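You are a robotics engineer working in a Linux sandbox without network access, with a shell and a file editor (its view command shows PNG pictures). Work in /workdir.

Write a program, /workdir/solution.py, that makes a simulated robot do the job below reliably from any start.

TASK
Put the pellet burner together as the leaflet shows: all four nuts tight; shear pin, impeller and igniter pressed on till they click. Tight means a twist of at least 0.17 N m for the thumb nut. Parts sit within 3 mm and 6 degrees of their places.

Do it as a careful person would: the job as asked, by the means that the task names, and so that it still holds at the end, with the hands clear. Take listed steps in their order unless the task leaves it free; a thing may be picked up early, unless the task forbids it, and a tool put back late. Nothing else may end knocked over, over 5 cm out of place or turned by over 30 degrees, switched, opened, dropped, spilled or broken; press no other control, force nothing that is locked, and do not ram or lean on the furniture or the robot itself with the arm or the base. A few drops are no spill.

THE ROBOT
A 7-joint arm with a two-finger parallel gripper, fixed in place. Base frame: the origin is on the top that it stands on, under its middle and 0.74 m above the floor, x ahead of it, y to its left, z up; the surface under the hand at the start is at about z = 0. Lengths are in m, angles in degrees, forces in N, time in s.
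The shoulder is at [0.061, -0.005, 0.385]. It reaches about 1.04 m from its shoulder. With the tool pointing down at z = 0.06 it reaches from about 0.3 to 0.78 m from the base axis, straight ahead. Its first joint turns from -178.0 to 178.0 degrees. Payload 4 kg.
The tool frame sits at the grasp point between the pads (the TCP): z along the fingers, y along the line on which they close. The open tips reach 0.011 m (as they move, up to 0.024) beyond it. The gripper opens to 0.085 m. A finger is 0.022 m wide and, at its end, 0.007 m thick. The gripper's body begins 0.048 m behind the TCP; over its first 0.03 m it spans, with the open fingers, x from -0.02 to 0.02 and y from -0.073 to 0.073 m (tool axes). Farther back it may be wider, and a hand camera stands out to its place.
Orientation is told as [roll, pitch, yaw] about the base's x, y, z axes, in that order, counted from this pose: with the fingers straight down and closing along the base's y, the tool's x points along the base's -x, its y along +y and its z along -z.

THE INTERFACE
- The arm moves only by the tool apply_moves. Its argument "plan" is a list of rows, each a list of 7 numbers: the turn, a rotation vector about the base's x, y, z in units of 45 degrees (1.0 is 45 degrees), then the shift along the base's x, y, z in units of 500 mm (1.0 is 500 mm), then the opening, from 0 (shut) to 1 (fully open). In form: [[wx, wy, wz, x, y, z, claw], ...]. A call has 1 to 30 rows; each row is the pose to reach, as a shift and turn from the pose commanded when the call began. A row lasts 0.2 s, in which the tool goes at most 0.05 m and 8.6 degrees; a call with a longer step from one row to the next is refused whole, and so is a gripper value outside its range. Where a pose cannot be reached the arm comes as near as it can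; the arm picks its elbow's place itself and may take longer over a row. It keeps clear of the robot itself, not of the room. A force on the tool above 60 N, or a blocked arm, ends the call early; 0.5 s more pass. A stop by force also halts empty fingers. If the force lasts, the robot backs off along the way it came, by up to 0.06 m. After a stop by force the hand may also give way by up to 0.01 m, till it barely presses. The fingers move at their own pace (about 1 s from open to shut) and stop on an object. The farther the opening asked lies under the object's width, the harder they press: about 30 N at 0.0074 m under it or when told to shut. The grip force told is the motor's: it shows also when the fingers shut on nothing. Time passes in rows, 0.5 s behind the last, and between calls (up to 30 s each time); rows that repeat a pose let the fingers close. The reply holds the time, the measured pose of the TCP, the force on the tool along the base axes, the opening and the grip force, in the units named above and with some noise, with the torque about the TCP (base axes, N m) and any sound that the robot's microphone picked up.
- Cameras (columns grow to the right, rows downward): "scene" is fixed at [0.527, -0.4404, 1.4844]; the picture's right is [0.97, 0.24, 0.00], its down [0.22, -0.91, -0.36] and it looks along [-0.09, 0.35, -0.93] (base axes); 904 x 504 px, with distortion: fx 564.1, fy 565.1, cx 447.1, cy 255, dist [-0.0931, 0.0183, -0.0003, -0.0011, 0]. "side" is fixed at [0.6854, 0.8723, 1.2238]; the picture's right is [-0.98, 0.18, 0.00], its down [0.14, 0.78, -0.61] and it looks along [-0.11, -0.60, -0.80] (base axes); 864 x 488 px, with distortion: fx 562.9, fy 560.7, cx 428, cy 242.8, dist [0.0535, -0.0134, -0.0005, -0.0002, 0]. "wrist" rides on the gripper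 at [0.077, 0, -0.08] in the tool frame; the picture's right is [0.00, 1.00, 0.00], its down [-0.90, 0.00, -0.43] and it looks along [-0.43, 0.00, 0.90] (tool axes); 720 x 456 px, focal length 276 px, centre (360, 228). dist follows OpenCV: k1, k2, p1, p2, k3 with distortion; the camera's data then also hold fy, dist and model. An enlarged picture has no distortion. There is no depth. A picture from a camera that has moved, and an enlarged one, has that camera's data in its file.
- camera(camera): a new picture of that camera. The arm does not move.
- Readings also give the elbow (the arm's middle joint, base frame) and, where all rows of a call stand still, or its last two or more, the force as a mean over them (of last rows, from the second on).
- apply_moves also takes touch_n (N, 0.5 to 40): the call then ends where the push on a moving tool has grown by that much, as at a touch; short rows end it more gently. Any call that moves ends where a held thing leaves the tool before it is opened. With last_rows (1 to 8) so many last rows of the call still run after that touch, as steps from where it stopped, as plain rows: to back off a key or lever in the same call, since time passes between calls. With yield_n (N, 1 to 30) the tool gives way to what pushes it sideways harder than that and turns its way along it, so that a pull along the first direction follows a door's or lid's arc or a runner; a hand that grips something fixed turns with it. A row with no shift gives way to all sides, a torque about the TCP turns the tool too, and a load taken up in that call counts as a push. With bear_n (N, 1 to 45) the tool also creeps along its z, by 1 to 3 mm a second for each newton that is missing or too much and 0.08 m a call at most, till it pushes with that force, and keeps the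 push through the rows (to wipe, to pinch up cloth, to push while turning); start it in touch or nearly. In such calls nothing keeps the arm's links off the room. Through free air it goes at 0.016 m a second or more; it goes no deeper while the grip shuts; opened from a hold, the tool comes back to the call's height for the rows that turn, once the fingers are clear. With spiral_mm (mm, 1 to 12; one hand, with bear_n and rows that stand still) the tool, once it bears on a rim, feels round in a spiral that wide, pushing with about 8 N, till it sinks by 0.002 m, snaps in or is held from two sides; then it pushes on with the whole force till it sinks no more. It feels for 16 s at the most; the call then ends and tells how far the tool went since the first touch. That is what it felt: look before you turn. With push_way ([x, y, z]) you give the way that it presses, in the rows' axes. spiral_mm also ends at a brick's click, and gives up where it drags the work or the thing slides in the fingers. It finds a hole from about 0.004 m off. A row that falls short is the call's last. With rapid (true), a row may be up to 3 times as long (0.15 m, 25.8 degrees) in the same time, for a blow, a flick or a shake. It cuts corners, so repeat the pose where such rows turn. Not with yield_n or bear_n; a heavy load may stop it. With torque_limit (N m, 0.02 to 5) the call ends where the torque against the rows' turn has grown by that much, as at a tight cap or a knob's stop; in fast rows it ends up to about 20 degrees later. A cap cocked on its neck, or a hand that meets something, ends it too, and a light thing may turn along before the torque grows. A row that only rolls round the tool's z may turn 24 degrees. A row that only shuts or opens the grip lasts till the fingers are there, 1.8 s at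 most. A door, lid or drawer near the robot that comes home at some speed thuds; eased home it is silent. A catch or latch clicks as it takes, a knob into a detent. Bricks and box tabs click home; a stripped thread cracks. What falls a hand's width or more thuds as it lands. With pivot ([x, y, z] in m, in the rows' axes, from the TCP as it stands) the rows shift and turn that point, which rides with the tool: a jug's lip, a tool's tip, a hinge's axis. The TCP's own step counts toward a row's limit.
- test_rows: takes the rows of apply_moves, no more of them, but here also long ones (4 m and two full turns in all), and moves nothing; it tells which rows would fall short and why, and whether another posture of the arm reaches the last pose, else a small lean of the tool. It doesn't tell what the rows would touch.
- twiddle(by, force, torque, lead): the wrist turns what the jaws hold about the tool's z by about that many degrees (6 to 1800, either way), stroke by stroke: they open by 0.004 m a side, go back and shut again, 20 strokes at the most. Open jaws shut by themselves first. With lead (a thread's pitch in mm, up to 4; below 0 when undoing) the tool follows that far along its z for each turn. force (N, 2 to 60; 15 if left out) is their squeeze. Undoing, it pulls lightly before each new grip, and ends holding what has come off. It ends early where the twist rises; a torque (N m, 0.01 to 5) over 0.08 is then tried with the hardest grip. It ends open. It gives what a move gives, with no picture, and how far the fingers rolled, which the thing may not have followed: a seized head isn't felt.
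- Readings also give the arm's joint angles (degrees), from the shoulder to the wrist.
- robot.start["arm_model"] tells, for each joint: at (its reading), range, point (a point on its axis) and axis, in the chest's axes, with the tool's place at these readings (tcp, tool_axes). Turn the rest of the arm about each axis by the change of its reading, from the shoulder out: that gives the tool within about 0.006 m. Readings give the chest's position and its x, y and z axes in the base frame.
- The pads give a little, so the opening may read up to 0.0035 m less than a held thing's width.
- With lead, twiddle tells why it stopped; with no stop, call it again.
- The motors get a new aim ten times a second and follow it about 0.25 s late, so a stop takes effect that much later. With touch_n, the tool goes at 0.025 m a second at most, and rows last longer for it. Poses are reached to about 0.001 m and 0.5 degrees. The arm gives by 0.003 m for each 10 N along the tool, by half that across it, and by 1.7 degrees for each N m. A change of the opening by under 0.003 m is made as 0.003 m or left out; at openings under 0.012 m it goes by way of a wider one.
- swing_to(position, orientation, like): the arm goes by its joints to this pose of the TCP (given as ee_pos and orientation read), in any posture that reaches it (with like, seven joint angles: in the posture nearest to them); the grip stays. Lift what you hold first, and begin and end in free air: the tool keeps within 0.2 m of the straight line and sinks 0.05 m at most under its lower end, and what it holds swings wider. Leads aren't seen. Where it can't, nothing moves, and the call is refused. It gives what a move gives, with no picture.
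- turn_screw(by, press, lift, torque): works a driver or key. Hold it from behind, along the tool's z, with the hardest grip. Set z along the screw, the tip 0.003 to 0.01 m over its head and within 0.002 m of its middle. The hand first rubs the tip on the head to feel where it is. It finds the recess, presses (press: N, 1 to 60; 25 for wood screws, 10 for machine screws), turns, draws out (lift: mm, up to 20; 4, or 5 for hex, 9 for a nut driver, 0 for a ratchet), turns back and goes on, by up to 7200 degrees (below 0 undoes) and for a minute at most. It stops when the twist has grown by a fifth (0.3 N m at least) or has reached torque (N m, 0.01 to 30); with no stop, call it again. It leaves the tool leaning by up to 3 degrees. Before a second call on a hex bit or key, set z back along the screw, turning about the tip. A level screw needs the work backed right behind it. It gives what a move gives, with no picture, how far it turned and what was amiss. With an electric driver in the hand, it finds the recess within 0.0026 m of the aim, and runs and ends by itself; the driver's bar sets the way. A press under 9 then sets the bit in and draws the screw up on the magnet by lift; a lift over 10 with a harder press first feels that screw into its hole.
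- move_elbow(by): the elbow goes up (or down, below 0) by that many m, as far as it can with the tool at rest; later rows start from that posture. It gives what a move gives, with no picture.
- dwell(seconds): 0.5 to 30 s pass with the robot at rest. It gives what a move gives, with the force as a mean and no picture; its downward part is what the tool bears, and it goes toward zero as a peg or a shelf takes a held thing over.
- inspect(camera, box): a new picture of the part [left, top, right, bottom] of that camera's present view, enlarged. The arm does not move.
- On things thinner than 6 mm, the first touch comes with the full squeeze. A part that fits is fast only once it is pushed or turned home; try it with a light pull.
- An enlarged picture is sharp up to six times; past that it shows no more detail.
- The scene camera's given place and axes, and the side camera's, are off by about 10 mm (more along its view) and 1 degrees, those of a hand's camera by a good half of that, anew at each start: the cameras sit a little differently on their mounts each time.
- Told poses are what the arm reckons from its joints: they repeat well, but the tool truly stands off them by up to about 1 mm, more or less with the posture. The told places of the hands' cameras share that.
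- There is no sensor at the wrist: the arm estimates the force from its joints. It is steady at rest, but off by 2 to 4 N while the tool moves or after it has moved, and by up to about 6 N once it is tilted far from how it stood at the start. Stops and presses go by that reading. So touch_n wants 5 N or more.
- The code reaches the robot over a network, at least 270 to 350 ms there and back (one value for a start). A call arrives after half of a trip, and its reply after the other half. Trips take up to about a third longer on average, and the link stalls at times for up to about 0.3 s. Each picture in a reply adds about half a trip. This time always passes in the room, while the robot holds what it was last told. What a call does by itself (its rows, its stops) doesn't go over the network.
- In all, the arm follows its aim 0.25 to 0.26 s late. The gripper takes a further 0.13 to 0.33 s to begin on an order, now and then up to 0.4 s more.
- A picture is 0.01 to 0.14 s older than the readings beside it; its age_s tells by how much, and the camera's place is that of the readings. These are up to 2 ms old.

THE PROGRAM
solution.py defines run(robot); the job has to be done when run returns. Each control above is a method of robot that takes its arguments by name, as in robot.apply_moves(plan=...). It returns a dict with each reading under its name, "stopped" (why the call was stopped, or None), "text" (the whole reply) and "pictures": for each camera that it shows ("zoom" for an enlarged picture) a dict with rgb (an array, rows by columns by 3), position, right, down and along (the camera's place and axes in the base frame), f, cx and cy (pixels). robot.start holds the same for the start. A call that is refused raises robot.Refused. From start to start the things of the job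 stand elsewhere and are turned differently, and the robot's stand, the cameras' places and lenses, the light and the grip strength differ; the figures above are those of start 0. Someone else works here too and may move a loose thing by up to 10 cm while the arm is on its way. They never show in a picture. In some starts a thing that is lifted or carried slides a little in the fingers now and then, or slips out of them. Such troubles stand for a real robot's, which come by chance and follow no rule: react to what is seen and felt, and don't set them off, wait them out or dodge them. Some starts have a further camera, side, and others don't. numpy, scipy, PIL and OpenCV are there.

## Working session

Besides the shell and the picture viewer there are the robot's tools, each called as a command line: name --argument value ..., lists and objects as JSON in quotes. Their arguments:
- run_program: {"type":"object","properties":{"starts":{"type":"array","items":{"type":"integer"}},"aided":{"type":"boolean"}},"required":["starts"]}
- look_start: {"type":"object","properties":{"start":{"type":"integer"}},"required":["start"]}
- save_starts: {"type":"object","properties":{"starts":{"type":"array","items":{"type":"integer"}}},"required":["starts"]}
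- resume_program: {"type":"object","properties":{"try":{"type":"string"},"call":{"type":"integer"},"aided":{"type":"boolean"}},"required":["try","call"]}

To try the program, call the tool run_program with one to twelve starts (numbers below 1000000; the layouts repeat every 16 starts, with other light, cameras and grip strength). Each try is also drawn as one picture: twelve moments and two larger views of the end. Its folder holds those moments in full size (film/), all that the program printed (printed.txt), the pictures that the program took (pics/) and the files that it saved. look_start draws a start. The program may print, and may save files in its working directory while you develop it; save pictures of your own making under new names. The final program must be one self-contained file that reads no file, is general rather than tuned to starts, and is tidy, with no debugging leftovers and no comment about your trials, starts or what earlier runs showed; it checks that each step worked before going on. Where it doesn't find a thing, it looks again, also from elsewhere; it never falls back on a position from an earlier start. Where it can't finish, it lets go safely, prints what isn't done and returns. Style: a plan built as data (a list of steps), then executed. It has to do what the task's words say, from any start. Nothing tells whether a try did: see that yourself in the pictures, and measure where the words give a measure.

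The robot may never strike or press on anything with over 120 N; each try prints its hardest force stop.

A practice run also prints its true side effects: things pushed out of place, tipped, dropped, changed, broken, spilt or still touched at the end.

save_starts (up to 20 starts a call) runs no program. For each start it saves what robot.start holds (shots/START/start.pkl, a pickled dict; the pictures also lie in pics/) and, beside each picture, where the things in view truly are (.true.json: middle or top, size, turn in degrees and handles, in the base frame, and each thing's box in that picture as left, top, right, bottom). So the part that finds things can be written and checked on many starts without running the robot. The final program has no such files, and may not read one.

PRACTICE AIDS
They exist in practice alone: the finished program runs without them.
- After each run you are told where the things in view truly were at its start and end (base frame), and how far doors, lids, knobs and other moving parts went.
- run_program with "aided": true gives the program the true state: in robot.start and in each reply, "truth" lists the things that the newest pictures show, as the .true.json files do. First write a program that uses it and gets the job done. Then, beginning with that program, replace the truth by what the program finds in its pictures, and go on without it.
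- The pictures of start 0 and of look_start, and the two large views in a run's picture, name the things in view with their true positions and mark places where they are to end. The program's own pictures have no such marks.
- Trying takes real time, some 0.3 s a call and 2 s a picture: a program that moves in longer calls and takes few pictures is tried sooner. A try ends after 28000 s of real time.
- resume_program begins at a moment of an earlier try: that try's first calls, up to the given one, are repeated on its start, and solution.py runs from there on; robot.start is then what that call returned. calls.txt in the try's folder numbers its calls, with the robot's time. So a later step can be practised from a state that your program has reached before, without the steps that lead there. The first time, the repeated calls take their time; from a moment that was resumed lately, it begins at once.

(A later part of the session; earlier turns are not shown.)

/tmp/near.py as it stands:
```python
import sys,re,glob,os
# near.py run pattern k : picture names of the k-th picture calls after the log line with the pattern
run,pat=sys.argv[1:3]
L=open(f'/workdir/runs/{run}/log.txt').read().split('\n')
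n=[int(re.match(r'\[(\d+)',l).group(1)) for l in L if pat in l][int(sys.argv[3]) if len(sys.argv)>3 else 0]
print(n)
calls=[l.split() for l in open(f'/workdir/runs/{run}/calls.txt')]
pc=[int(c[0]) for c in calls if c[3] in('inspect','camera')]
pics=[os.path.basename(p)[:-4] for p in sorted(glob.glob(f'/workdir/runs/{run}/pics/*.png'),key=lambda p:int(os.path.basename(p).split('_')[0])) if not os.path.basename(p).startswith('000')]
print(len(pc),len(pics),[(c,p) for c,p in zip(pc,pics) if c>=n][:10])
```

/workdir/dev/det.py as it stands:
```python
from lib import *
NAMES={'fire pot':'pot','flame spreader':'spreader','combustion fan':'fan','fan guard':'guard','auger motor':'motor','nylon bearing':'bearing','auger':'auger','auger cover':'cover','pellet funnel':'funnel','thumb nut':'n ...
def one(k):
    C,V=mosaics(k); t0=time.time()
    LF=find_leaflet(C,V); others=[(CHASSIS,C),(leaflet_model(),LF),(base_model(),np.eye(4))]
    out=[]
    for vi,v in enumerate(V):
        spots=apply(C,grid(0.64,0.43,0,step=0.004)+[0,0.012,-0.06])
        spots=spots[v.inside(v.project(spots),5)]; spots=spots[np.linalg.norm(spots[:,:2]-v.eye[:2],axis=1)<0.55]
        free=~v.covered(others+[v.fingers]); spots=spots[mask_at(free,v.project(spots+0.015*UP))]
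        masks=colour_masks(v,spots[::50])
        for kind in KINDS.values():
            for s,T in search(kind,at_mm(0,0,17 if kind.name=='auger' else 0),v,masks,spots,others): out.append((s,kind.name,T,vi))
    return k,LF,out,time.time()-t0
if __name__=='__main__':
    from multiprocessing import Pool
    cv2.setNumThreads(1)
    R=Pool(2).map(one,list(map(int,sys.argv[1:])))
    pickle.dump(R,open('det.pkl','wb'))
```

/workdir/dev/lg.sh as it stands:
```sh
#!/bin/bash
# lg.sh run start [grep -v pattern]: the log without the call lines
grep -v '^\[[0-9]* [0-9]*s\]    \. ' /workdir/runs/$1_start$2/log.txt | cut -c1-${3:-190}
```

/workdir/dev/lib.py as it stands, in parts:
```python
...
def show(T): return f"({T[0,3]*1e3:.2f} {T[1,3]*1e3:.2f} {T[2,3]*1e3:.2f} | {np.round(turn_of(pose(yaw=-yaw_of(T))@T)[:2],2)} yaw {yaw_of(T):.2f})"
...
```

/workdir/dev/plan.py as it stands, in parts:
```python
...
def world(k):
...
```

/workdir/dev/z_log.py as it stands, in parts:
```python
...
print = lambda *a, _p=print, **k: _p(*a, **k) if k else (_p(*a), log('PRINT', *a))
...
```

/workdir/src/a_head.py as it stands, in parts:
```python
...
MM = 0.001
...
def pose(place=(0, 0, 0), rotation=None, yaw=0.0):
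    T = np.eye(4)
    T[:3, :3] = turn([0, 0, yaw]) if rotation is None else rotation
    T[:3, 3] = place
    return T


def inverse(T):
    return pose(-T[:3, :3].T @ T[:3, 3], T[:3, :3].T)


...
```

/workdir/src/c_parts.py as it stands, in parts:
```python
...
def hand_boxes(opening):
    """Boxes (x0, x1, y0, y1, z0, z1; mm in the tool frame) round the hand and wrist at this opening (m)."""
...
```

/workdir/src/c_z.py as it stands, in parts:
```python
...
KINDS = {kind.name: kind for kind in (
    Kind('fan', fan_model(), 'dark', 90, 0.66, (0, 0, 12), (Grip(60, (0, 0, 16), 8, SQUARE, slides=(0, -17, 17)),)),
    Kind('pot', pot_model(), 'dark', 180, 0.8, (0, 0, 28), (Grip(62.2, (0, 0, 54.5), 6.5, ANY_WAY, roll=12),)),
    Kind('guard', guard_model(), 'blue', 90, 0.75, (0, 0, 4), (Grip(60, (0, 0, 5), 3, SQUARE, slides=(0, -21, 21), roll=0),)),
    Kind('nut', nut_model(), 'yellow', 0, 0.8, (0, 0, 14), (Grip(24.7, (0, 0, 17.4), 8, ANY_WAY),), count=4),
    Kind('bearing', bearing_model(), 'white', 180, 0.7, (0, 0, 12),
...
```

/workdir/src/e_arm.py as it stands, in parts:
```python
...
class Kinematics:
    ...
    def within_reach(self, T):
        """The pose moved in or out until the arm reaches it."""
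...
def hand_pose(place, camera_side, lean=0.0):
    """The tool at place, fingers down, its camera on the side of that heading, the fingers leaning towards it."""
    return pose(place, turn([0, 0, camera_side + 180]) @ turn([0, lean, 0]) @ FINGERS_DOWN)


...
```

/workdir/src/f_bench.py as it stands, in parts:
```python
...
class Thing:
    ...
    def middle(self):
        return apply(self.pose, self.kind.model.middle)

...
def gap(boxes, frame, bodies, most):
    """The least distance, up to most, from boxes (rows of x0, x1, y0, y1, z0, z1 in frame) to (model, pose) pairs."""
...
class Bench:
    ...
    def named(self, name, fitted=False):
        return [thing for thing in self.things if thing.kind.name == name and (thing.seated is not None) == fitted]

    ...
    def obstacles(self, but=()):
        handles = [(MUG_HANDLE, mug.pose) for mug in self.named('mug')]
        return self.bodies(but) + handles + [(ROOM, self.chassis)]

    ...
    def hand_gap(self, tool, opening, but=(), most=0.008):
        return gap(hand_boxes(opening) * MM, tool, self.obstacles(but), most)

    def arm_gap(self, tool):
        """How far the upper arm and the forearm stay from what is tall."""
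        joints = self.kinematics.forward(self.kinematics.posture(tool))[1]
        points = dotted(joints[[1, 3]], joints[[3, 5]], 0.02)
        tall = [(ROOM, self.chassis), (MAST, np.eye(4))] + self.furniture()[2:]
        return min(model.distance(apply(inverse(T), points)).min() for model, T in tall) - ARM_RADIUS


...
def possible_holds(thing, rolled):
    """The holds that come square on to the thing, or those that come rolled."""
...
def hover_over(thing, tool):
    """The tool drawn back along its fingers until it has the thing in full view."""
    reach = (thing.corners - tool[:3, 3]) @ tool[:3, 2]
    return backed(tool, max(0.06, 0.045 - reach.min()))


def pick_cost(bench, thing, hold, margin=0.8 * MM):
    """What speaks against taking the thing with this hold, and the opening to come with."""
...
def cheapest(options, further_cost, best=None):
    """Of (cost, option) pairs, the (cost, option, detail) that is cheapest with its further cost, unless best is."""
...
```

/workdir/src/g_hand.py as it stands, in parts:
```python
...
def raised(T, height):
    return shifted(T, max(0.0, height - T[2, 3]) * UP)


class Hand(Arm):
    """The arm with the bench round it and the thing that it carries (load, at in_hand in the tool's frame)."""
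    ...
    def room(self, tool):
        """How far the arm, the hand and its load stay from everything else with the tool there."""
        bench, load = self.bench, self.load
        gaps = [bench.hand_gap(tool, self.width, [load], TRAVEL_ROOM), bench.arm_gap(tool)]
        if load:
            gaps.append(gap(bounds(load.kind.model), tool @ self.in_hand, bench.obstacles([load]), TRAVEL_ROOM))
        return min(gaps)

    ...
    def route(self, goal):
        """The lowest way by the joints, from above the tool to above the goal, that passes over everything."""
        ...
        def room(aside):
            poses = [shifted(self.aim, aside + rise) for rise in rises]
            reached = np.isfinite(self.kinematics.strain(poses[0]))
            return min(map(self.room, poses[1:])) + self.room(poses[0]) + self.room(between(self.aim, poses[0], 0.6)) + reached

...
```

```bash
cd /workdir; dev/lg.sh 013 8 150 | awk '/did not come up/{f=1} f' | head -40; grep -B3 -m1 'no free way' runs/013_start8/log.txt | cut -c1-200; cat src/d_w_search.py
```

```text
[146 340s] PRINT nut: the nut did not come up
[155 347s] refit rest 1.22 (411.0 -88.5 -4.0 | [-1.   1.3] -89.7) d[ 1.27 -1.05 -1.15] r[0.51 1.24 0.31]  
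[155 347s] refit auger 1.51 (360.3 -136.7 12.6 | [-1.7 -2. ] 88.0) d[ 0.22  1.69 -2.72] r[ 0.25 -1.86 -0.13] vs-truth [ 1.12 -0.36  1.38] yaw -0 tilt 
[155 347s] refit funnel 1.01 (371.9 -286.3 0.1 | [-0.2  0.3] 92.8) d[-1.89 -1.13  0.17] r[0.02 0.01 0.3 ] vs-truth [-1.16 -1.24  0.12] yaw -0 tilt 0 
[157 352s] refit nut 0.22 (271.5 -78.4 60.3 | [ 0.1 -0. ] 1.2) d[0. 0. 0.] r[0. 0. 0.] vs-truth [-12.54   6.61 -37.17] yaw 0 tilt 0 
[163 359s] refit rest 1.28 (411.4 -89.1 -4.7 | [-1.9  1.4] -89.6) d[ 0.34 -0.55 -0.76] r[0.17 0.93 0.13]  
[163 359s] refit auger 1.52 (360.5 -136.5 12.1 | [-4.1 -2.5] 88.1) d[ 0.23  0.2  -0.49] r[ 0.47 -2.44  0.05] vs-truth [ 1.14 -0.17  1.67] yaw 0 tilt 2
[163 359s] refit funnel 1.00 (373.9 -286.6 0.1 | [-0.1  0.2] 92.7) d[ 1.94 -0.24 -0.02] r[ 0.09  0.16 -0.16] vs-truth [ 0.85 -1.52  0.1 ] yaw -0 tilt 
[166 370s] refit nut 0.16 (270.4 -93.8 60.3 | [-0.2  0.1] 4.1) d[0. 0. 0.] r[0. 0. 0.] vs-truth [-13.56  -8.74 -37.23] yaw 0 tilt 0 
[202 421s] refit nut 0.11 (270.4 -56.8 60.1 | [ 0.2 -0. ] 6.6) d[0. 0. 0.] r[0. 0. 0.] vs-truth [-13.55  28.14 -37.38] yaw -0 tilt 0 
[206 431s] refit nut 0.11 (637.9 446.7 12.3 | [-117.8   18.4] -128.2) d[0. 0. 0.] r[0. 0. 0.] vs-truth [363.47 538.19 -96.67] yaw -0 tilt 0 
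[210 440s] refit nut 0.00 (646.5 480.5 12.4 | [ 6.9 89.7] -177.3) d[0. 0. 0.] r[0. 0. 0.] vs-truth [351.02 566.7  -96.63] yaw -0 tilt 0 
[225 462s] refit nut 0.63 (238.0 187.2 13.9 | [-129.2    9.3] -170.1) d[-7.8  -1.4   1.84] r[-1.13  6.52 -0.21] vs-truth [-34.55 272.36 -96.48] yaw -0
[225 462s] survey stations 9 rest:1.28 fan:1.17 auger:1.52 guard:1.20 nut:1.08 spreader:1.07 funnel:1.00 stand:1.04 igniter:1.00 pin:1.00 nut:1.04 nut
[225 462s] look_round [283.54 -85.92 111.98] cpu 14
[225 462s] choose == nut hold (-0.3 -1.5 34.5 | [-0. -5.] 80.0) w 25 cost 0.4 open 39 
[231 476s] refit nut 1.19 (35.0 -415.6 -0.0 | [-0. -0.] -2.7) d[-0.91 -0.21  0.29] r[-0.01  0.1  -5.37] vs-truth [ 0.99 -0.55 -0.54] yaw 0 tilt 0 
[236 485s] gauge d[ 0.46 -0.35 -0.32] r[-0.11 -0.21  0.27] m [0.91 0.79] vs-truth [ 0.73 -0.36  0.01] yaw -0 tilt 0 
[240 494s] PRINT nut: a move was stopped: stopped in row 1: the force on the tool changed by as much as was asked; the commanded pose now lies on the 
[245 509s] lower to -4 () -> -0.2 off [0.89 0.14] 
[248 512s] refit nut 1.20 (409.8 319.9 0.1 | [0.3 0.2] 149.0) d[0.07 0.08 0.26] r[ 0.03  0.11 -1.04] vs-truth [-1.2   0.   -0.44] yaw 0 tilt 0 
[248 512s] lay_aside  
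[248 512s] choose == nut hold (-0.0 -1.5 34.5 | [-0. -5.] 90.0) w 25 cost 0.4 open 39 
[248 512s] PRINT nut: there is no free way
[248 512s] choose == nut hold (-0.0 -1.5 34.5 | [-0. -5.] 90.0) w 25 cost 0.4 open 39 
[248 512s] PRINT nut: there is no free way
[248 512s] choose == nut hold (-0.0 -1.5 34.5 | [-0. -5.] 90.0) w 25 cost 0.4 open 39 
[248 512s] PRINT nut: there is no free way
[248 512s] choose == nut hold (-0.0 -1.5 34.5 | [-0. -5.] 90.0) w 25 cost 0.4 open 39 
[248 512s] PRINT nut: there is no free way
[248 512s] choose == nut hold (-0.0 -1.5 34.5 | [-0. -5.] 90.0) w 25 cost 0.4 open 39 
[248 512s] PRINT nut: there is no free way
[248 512s] PRINT Stopped, as the nut could not be fitted. Not fitted: nut, nut, nut, nut, bearing, motor, auger, impeller, pin, cover, igniter, spread
[249 527s] END rss 374 cpu 72
[248 512s] refit nut 1.20 (409.8 319.9 0.1 | [0.3 0.2] 149.0) d[0.07 0.08 0.26] r[ 0.03  0.11 -1.04] vs-truth [-1.2   0.   -0.44] yaw 0 tilt 0 
[248 512s] lay_aside  
[248 512s] choose == nut hold (-0.0 -1.5 34.5 | [-0. -5.] 90.0) w 25 cost 0.4 open 39 
[248 512s] PRINT nut: there is no free way
# ---------------------------------------------------------------- finding things on the table

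HUES = {'table': (0, 0), 'grey': (-0.145, 0.13), 'yellow': (0, -0.46), 'red': (0.8, 0.06), 'blue': (-0.57, 0.53),
        'wood': (0.12, -0.16)}


def colour_masks(view, table):
    """A mask for each colour name; table holds points that show the bare table for the most part."""
    smooth = cv2.GaussianBlur(np.log(view.rgb.astype(np.float32) + 12), (0, 0), 1.5)
    uv = view.project(table)
    smooth -= np.median(sample(smooth, uv[:, :1], uv[:, 1:])[:, 0], 0)
    light, hue = smooth[..., 1], smooth[..., ::2] - smooth[..., 1:2]
    nearest = np.argmin([np.linalg.norm(hue - np.float32(value), axis=2) for value in HUES.values()], 0)
    masks = {name: nearest == k for k, name in enumerate(HUES)}
    masks['grey'] |= masks['table'] & (np.abs(light) > 0.9)
    masks['dark'], masks['white'] = masks['grey'] & (light < -0.3), masks['grey'] & (light > 0.1)
    masks['steel'] = masks['grey'] & (light > -0.8)
    masks['orange'] = masks['red'] | masks['yellow'] | masks['wood']
    return masks


def mask_at(mask, uv):
    column, row = np.clip(uv, 0, np.array(mask.shape[::-1]) - 1).astype(int).T
    return mask[row, column]


def colour_match(model, T, view, masks, others):
    """The share of the model's coloured faces that has the right colour in the view."""
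    eye = apply(inverse(T), view.eye)
    points = model.low + (model.high - model.low) * np.random.default_rng(0).random((400, 3))
    entry = model.entry(eye, points)
    shown = np.isfinite(entry.min(1)) & view.sees(apply(T, points), others)
    colours = np.array([solid.colour or '' for solid in model.solids])[entry.argmin(1)][shown]
    uv = view.project(apply(T, points[shown]))
    right = sum(mask_at(masks[colour], uv[colours == colour]).sum() for colour in set(colours) - {''})
    return right / max((colours != '').sum(), 1)


def search(kind, model, rest, view, masks, spots, others):
    """Likely poses, with their scores, of a part that lies like rest with its middle over one of the spots."""
    middle = apply(rest, model.middle)
    grown = cv2.morphologyEx(np.uint8(masks[kind.colour]), cv2.MORPH_OPEN, np.ones((3, 3), np.uint8))
    grown = cv2.dilate(grown, np.ones((7 + 6 * (tilt_of(rest) > 1),) * 2, np.uint8)) > 0
    spots = spots[mask_at(grown, view.project(spots + middle[2] * UP))]
    cells = np.unique(np.floor(spots / [0.08, 0.08, 0.05]), axis=0, return_inverse=True)[1]
    yaws = np.arange(0, max(kind.period, 1) if abs(rest[2, 2]) > 0.99 else 360, min(15, 0.42 / model.radius))
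    trials = []
    for cell in set(cells):
        here = spots[cells == cell]
        centre, best = here.mean(0), []
        for yaw in yaws:
            T = pose(centre, yaw=yaw) @ shifted(rest, -middle * [1, 1, 0])
            scores = scan(model, T, here - centre, view, 1.6 * MM, model.radius / 10)
            best.append((scores.max(), shifted(T, here[scores.argmax()] - centre)))
        trials += sorted(best, key=lambda trial: -trial[0])[:3]
    found = []
    for _, T in sorted(trials, key=lambda trial: -trial[0])[:6 + 3 * kind.count]:
        T = refine(model, T, [view], spread(5, 5, 1, 0.5, 0.5, 8), (4, 3, 2, 2), others)
        hit, seen = match(model, T, [view], others)
        found.append((hit / kind.usual * min(1, seen / 0.75) * colour_match(model, T, view, masks, others) ** 0.5, T))
    return found


def find_leaflet(chassis, views):
    """It stands behind the fan's side of the chassis and faces it."""
    shifts = grid(0.25, 0.07, 0, step=0.005) @ chassis[:3, :3].T
    sheet, trials = apply(chassis @ at_mm(0, 240, -DECK), LEAFLET.wire), []
    views = sorted(views, key=lambda view: -view.sees(sheet, [(BASE, np.eye(4))]).sum())[:2]
    for yaw in range(-12, 13, 2):
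        T = chassis @ at_mm(0, 240, -DECK) @ pose(yaw=yaw)
        scores = sum(scan(LEAFLET, T, shifts, view, 3 * MM, 8 * MM) for view in views)
        trials.append((scores.max(), shifted(T, shifts[scores.argmax()])))
    T = max(trials, key=lambda trial: trial[0])[1]
    return refine(LEAFLET, T, views, spread(10, 10, 0.1, 0.01, 0.01, 3), (8, 6, 4, 3))
```

```bash
cd /workdir/dev; grep -A12 -E '^\[240 494s\] PRINT' ../runs/013_start8/log.txt | cut -c1-160 | head -12; cat > /tmp/a.py <<'E'
import sys; sys.path.insert(0,'/workdir/dev')
from plan import *
b,f=world(8); print(show(b.leaflet), show(inverse(b.chassis)@b.leaflet))
for z in (0.08,0.13,0.16,0.2,0.25,0.3):
    T=hand_pose([0.41,0.32,z],43,-5); print(z,b.hand_gap(T,0.035,[],0.05),b.arm_gap(T))
print([(t.kind.name,(t.middle*1e3).round()) for t in b.things if np.linalg.norm(t.middle[:2]-[0.41,0.32])<0.25])
E
python /tmp/a.py; python /tmp/near.py 013_start8 'lay_aside'
```

```text
[240 494s] PRINT nut: a move was stopped: stopped in row 1: the force on the tool changed by as much as was asked; the commanded pose now lies on the row's line
[241 498s]    . apply_moves 11 {'touch_n': 16.0} p [284.  -85.7 207.4] F [ 1.  1. -0.] w 24.8 g 34 q [-21  15   1 136   0  34   2]  
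[242 502s]    . swing_to   p [409.1 321.5 139.1] F [ 0.  0. -1.] w 24.8 g 34 q [42 44  0 95  1 46  7]  
[243 504s]    . apply_moves 1  p [410.9 321.3  95.2] F [ 0.  1. -0.] w 24.8 g 34 q [43 49  0 95  1 40  6]  
[244 505s]    . apply_moves 1  p [410.8 321.7  59.5] F [-0.  0. -1.] w 24.8 g 34 q [43 53  0 95  1 37  6]  
[245 509s]    . apply_moves 10 {'touch_n': 6.0} p [410.8 321.7  34.2] F [-0.  0.  0.] w 24.8 g 34 q [43 56  0 95  2 34  6] STOP stopped in row 10: touch
[245 509s] lower to -4 () -> -0.2 off [0.89 0.14] 
[246 510s]    . apply_moves 1  p [410.8 321.7  34.2] F [ 0.  1. -0.] w 34.8 g 0 q [43 56  0 95  2 34  6]  mean force: [-0.04, 0.52, -0.22]
[247 512s]    . apply_moves 4  p [413.2 324.   78.9] F [ 0.  0. -0.] w 34.8 g 0 q [43 51  0 94  2 39  6]  
[248 512s] refit nut 1.20 (409.8 319.9 0.1 | [0.3 0.2] 149.0) d[0.07 0.08 0.26] r[ 0.03  0.11 -1.04] vs-truth [-1.2   0.   -0.44] yaw 0 tilt 0 
[248 512s] lay_aside  
[248 512s] choose == nut hold (-0.0 -1.5 34.5 | [-0. -5.] 90.0) w 25 cost 0.4 open 39 
(455.40 -166.86 1.13 | [-0.34  0.01] yaw -89.31) (36.39 207.74 -58.87 | [-0.34  0.01] yaw 0.73)
0.08 0.04778648477913381 0.09456946593024185
0.13 0.05 0.09456946593024185
0.16 0.05 0.09456946593024185
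0.2 0.05 0.09456946593024185
0.25 0.05 0.09456946593024185
0.3 0.05 0.09456946593024185
[('guard', array([371., 344.,   3.])), ('motor', array([282., 135.,  37.])), ('cover', array([433., 195.,  23.])), ('impeller', array([190., 290.,  11.])), ('mug', array([598., 394.,  47.]))]
248
89 89 []
```

```bash
cd /workdir/dev; ../dev/lg.sh 013 8 900 | grep survey | tail -1; cat > /tmp/a.py <<'E'
import sys; sys.path.insert(0,'/workdir/dev')
from plan import *
b,f=world(8)
print([(t.kind.name,(t.middle*1e3).round()) for t in b.things if t.kind.name=='nut'])
h=Hand.__new__(Hand); h.bench=b; h.kinematics=b.kinematics; h.load=None; h.width=0.035
h.aim=hand_pose([0.413,0.324,0.079],43,-5)
for n in b.named('nut')+[Thing(KINDS['nut'],pose([0.4098,0.3199,0],yaw=149))]:
    best=cheapest([(x.cost,x) for x in possible_holds(n,False)],lambda x:pick_cost(b,n,x))
    g=hover_over(n,n.pose@best[1].coming)
    try: print(show(g),len(h.route(g)))
    except Trouble as e: print(show(g),e)
E
python /tmp/a.py
```

```text
[225 462s] survey stations 9 rest:1.28 fan:1.17 auger:1.52 guard:1.20 nut:1.08 spreader:1.07 funnel:1.00 stand:1.04 igniter:1.00 pin:1.00 nut:1.04 nut:1.04 cover:1.02 pot:1.09 impeller:1.00 motor:0.98 bearing:0.85 mug:0.63 nut:0.63 cpu 10
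[('nut', array([  34., -415.,   12.])), ('nut', array([  41., -253.,   12.])), ('nut', array([ 427., -433.,   11.])), ('nut', array([  69., -641.,   12.]))]
(34.00 -415.00 93.66 | [180.   0.] yaw -94.00) 4
(40.72 -269.30 94.11 | [-179.01    0.  ] yaw -91.00) 4
(427.00 -433.00 93.66 | [180.   0.] yaw -52.00) there is no free way
(69.00 -641.00 93.66 | [180.  -0.] yaw -89.00) there is no free way
(409.80 319.90 93.66 | [180.  -0.] yaw 39.00) 2
```

```bash
cd /workdir/dev; cat >> /tmp/a.py <<'E'
goal=hand_pose([0.427,-0.433,0.094],-52); kin=b.kinematics
for height in (0.13,0.22,0.3,0.35,0.41):
    way=kin.way(*[kin.within_reach(raised(T,height)) for T in (h.aim,goal)])
    r=[h.room(T) for T in way]; k=int(np.argmin(r)); print(height,len(way),k,'%.3f'%r[k],show(way[k]),b.hand_gap(way[k],0.035,[],0.02),b.arm_gap(way[k]),[(i,round(gap(hand_boxes(0.035)*MM,way[k],[o],0.02),3)) for i,o in enumerate(b.obstacles()) if gap(hand_boxes(0.035)*MM,way[k],[o],0.02)<0.02])
E
python /tmp/a.py | tail -5
```

```text
0.13 32 13 -0.034 (575.96 36.19 129.55 | [179.89   0.  ] yaw 3.16) -0.034154083761467856 0.05138896691412769 [(2, np.float64(-0.034)), (22, np.float64(0.007))]
0.22 32 14 -0.005 (580.05 9.40 220.00 | [179.89   0.  ] yaw 0.10) -0.0052908885883920335 0.04806959759925394 [(2, np.float64(-0.005)), (22, np.float64(0.004))]
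0.3 32 16 -0.001 (583.95 -45.09 300.38 | [179.9   0. ] yaw -6.03) -0.0011478558895431368 0.04580301080194176 [(2, np.float64(0.013)), (22, np.float64(-0.001))]
0.35 32 16 -0.001 (584.00 -45.10 350.61 | [179.9   0. ] yaw -6.03) -0.0012002059530727416 0.04575940097758884 [(22, np.float64(-0.001))]
0.41 32 16 -0.001 (584.16 -45.11 410.92 | [179.9   0. ] yaw -6.03) -0.0013582330296048606 0.045610807965894166 [(22, np.float64(-0.001))]
```

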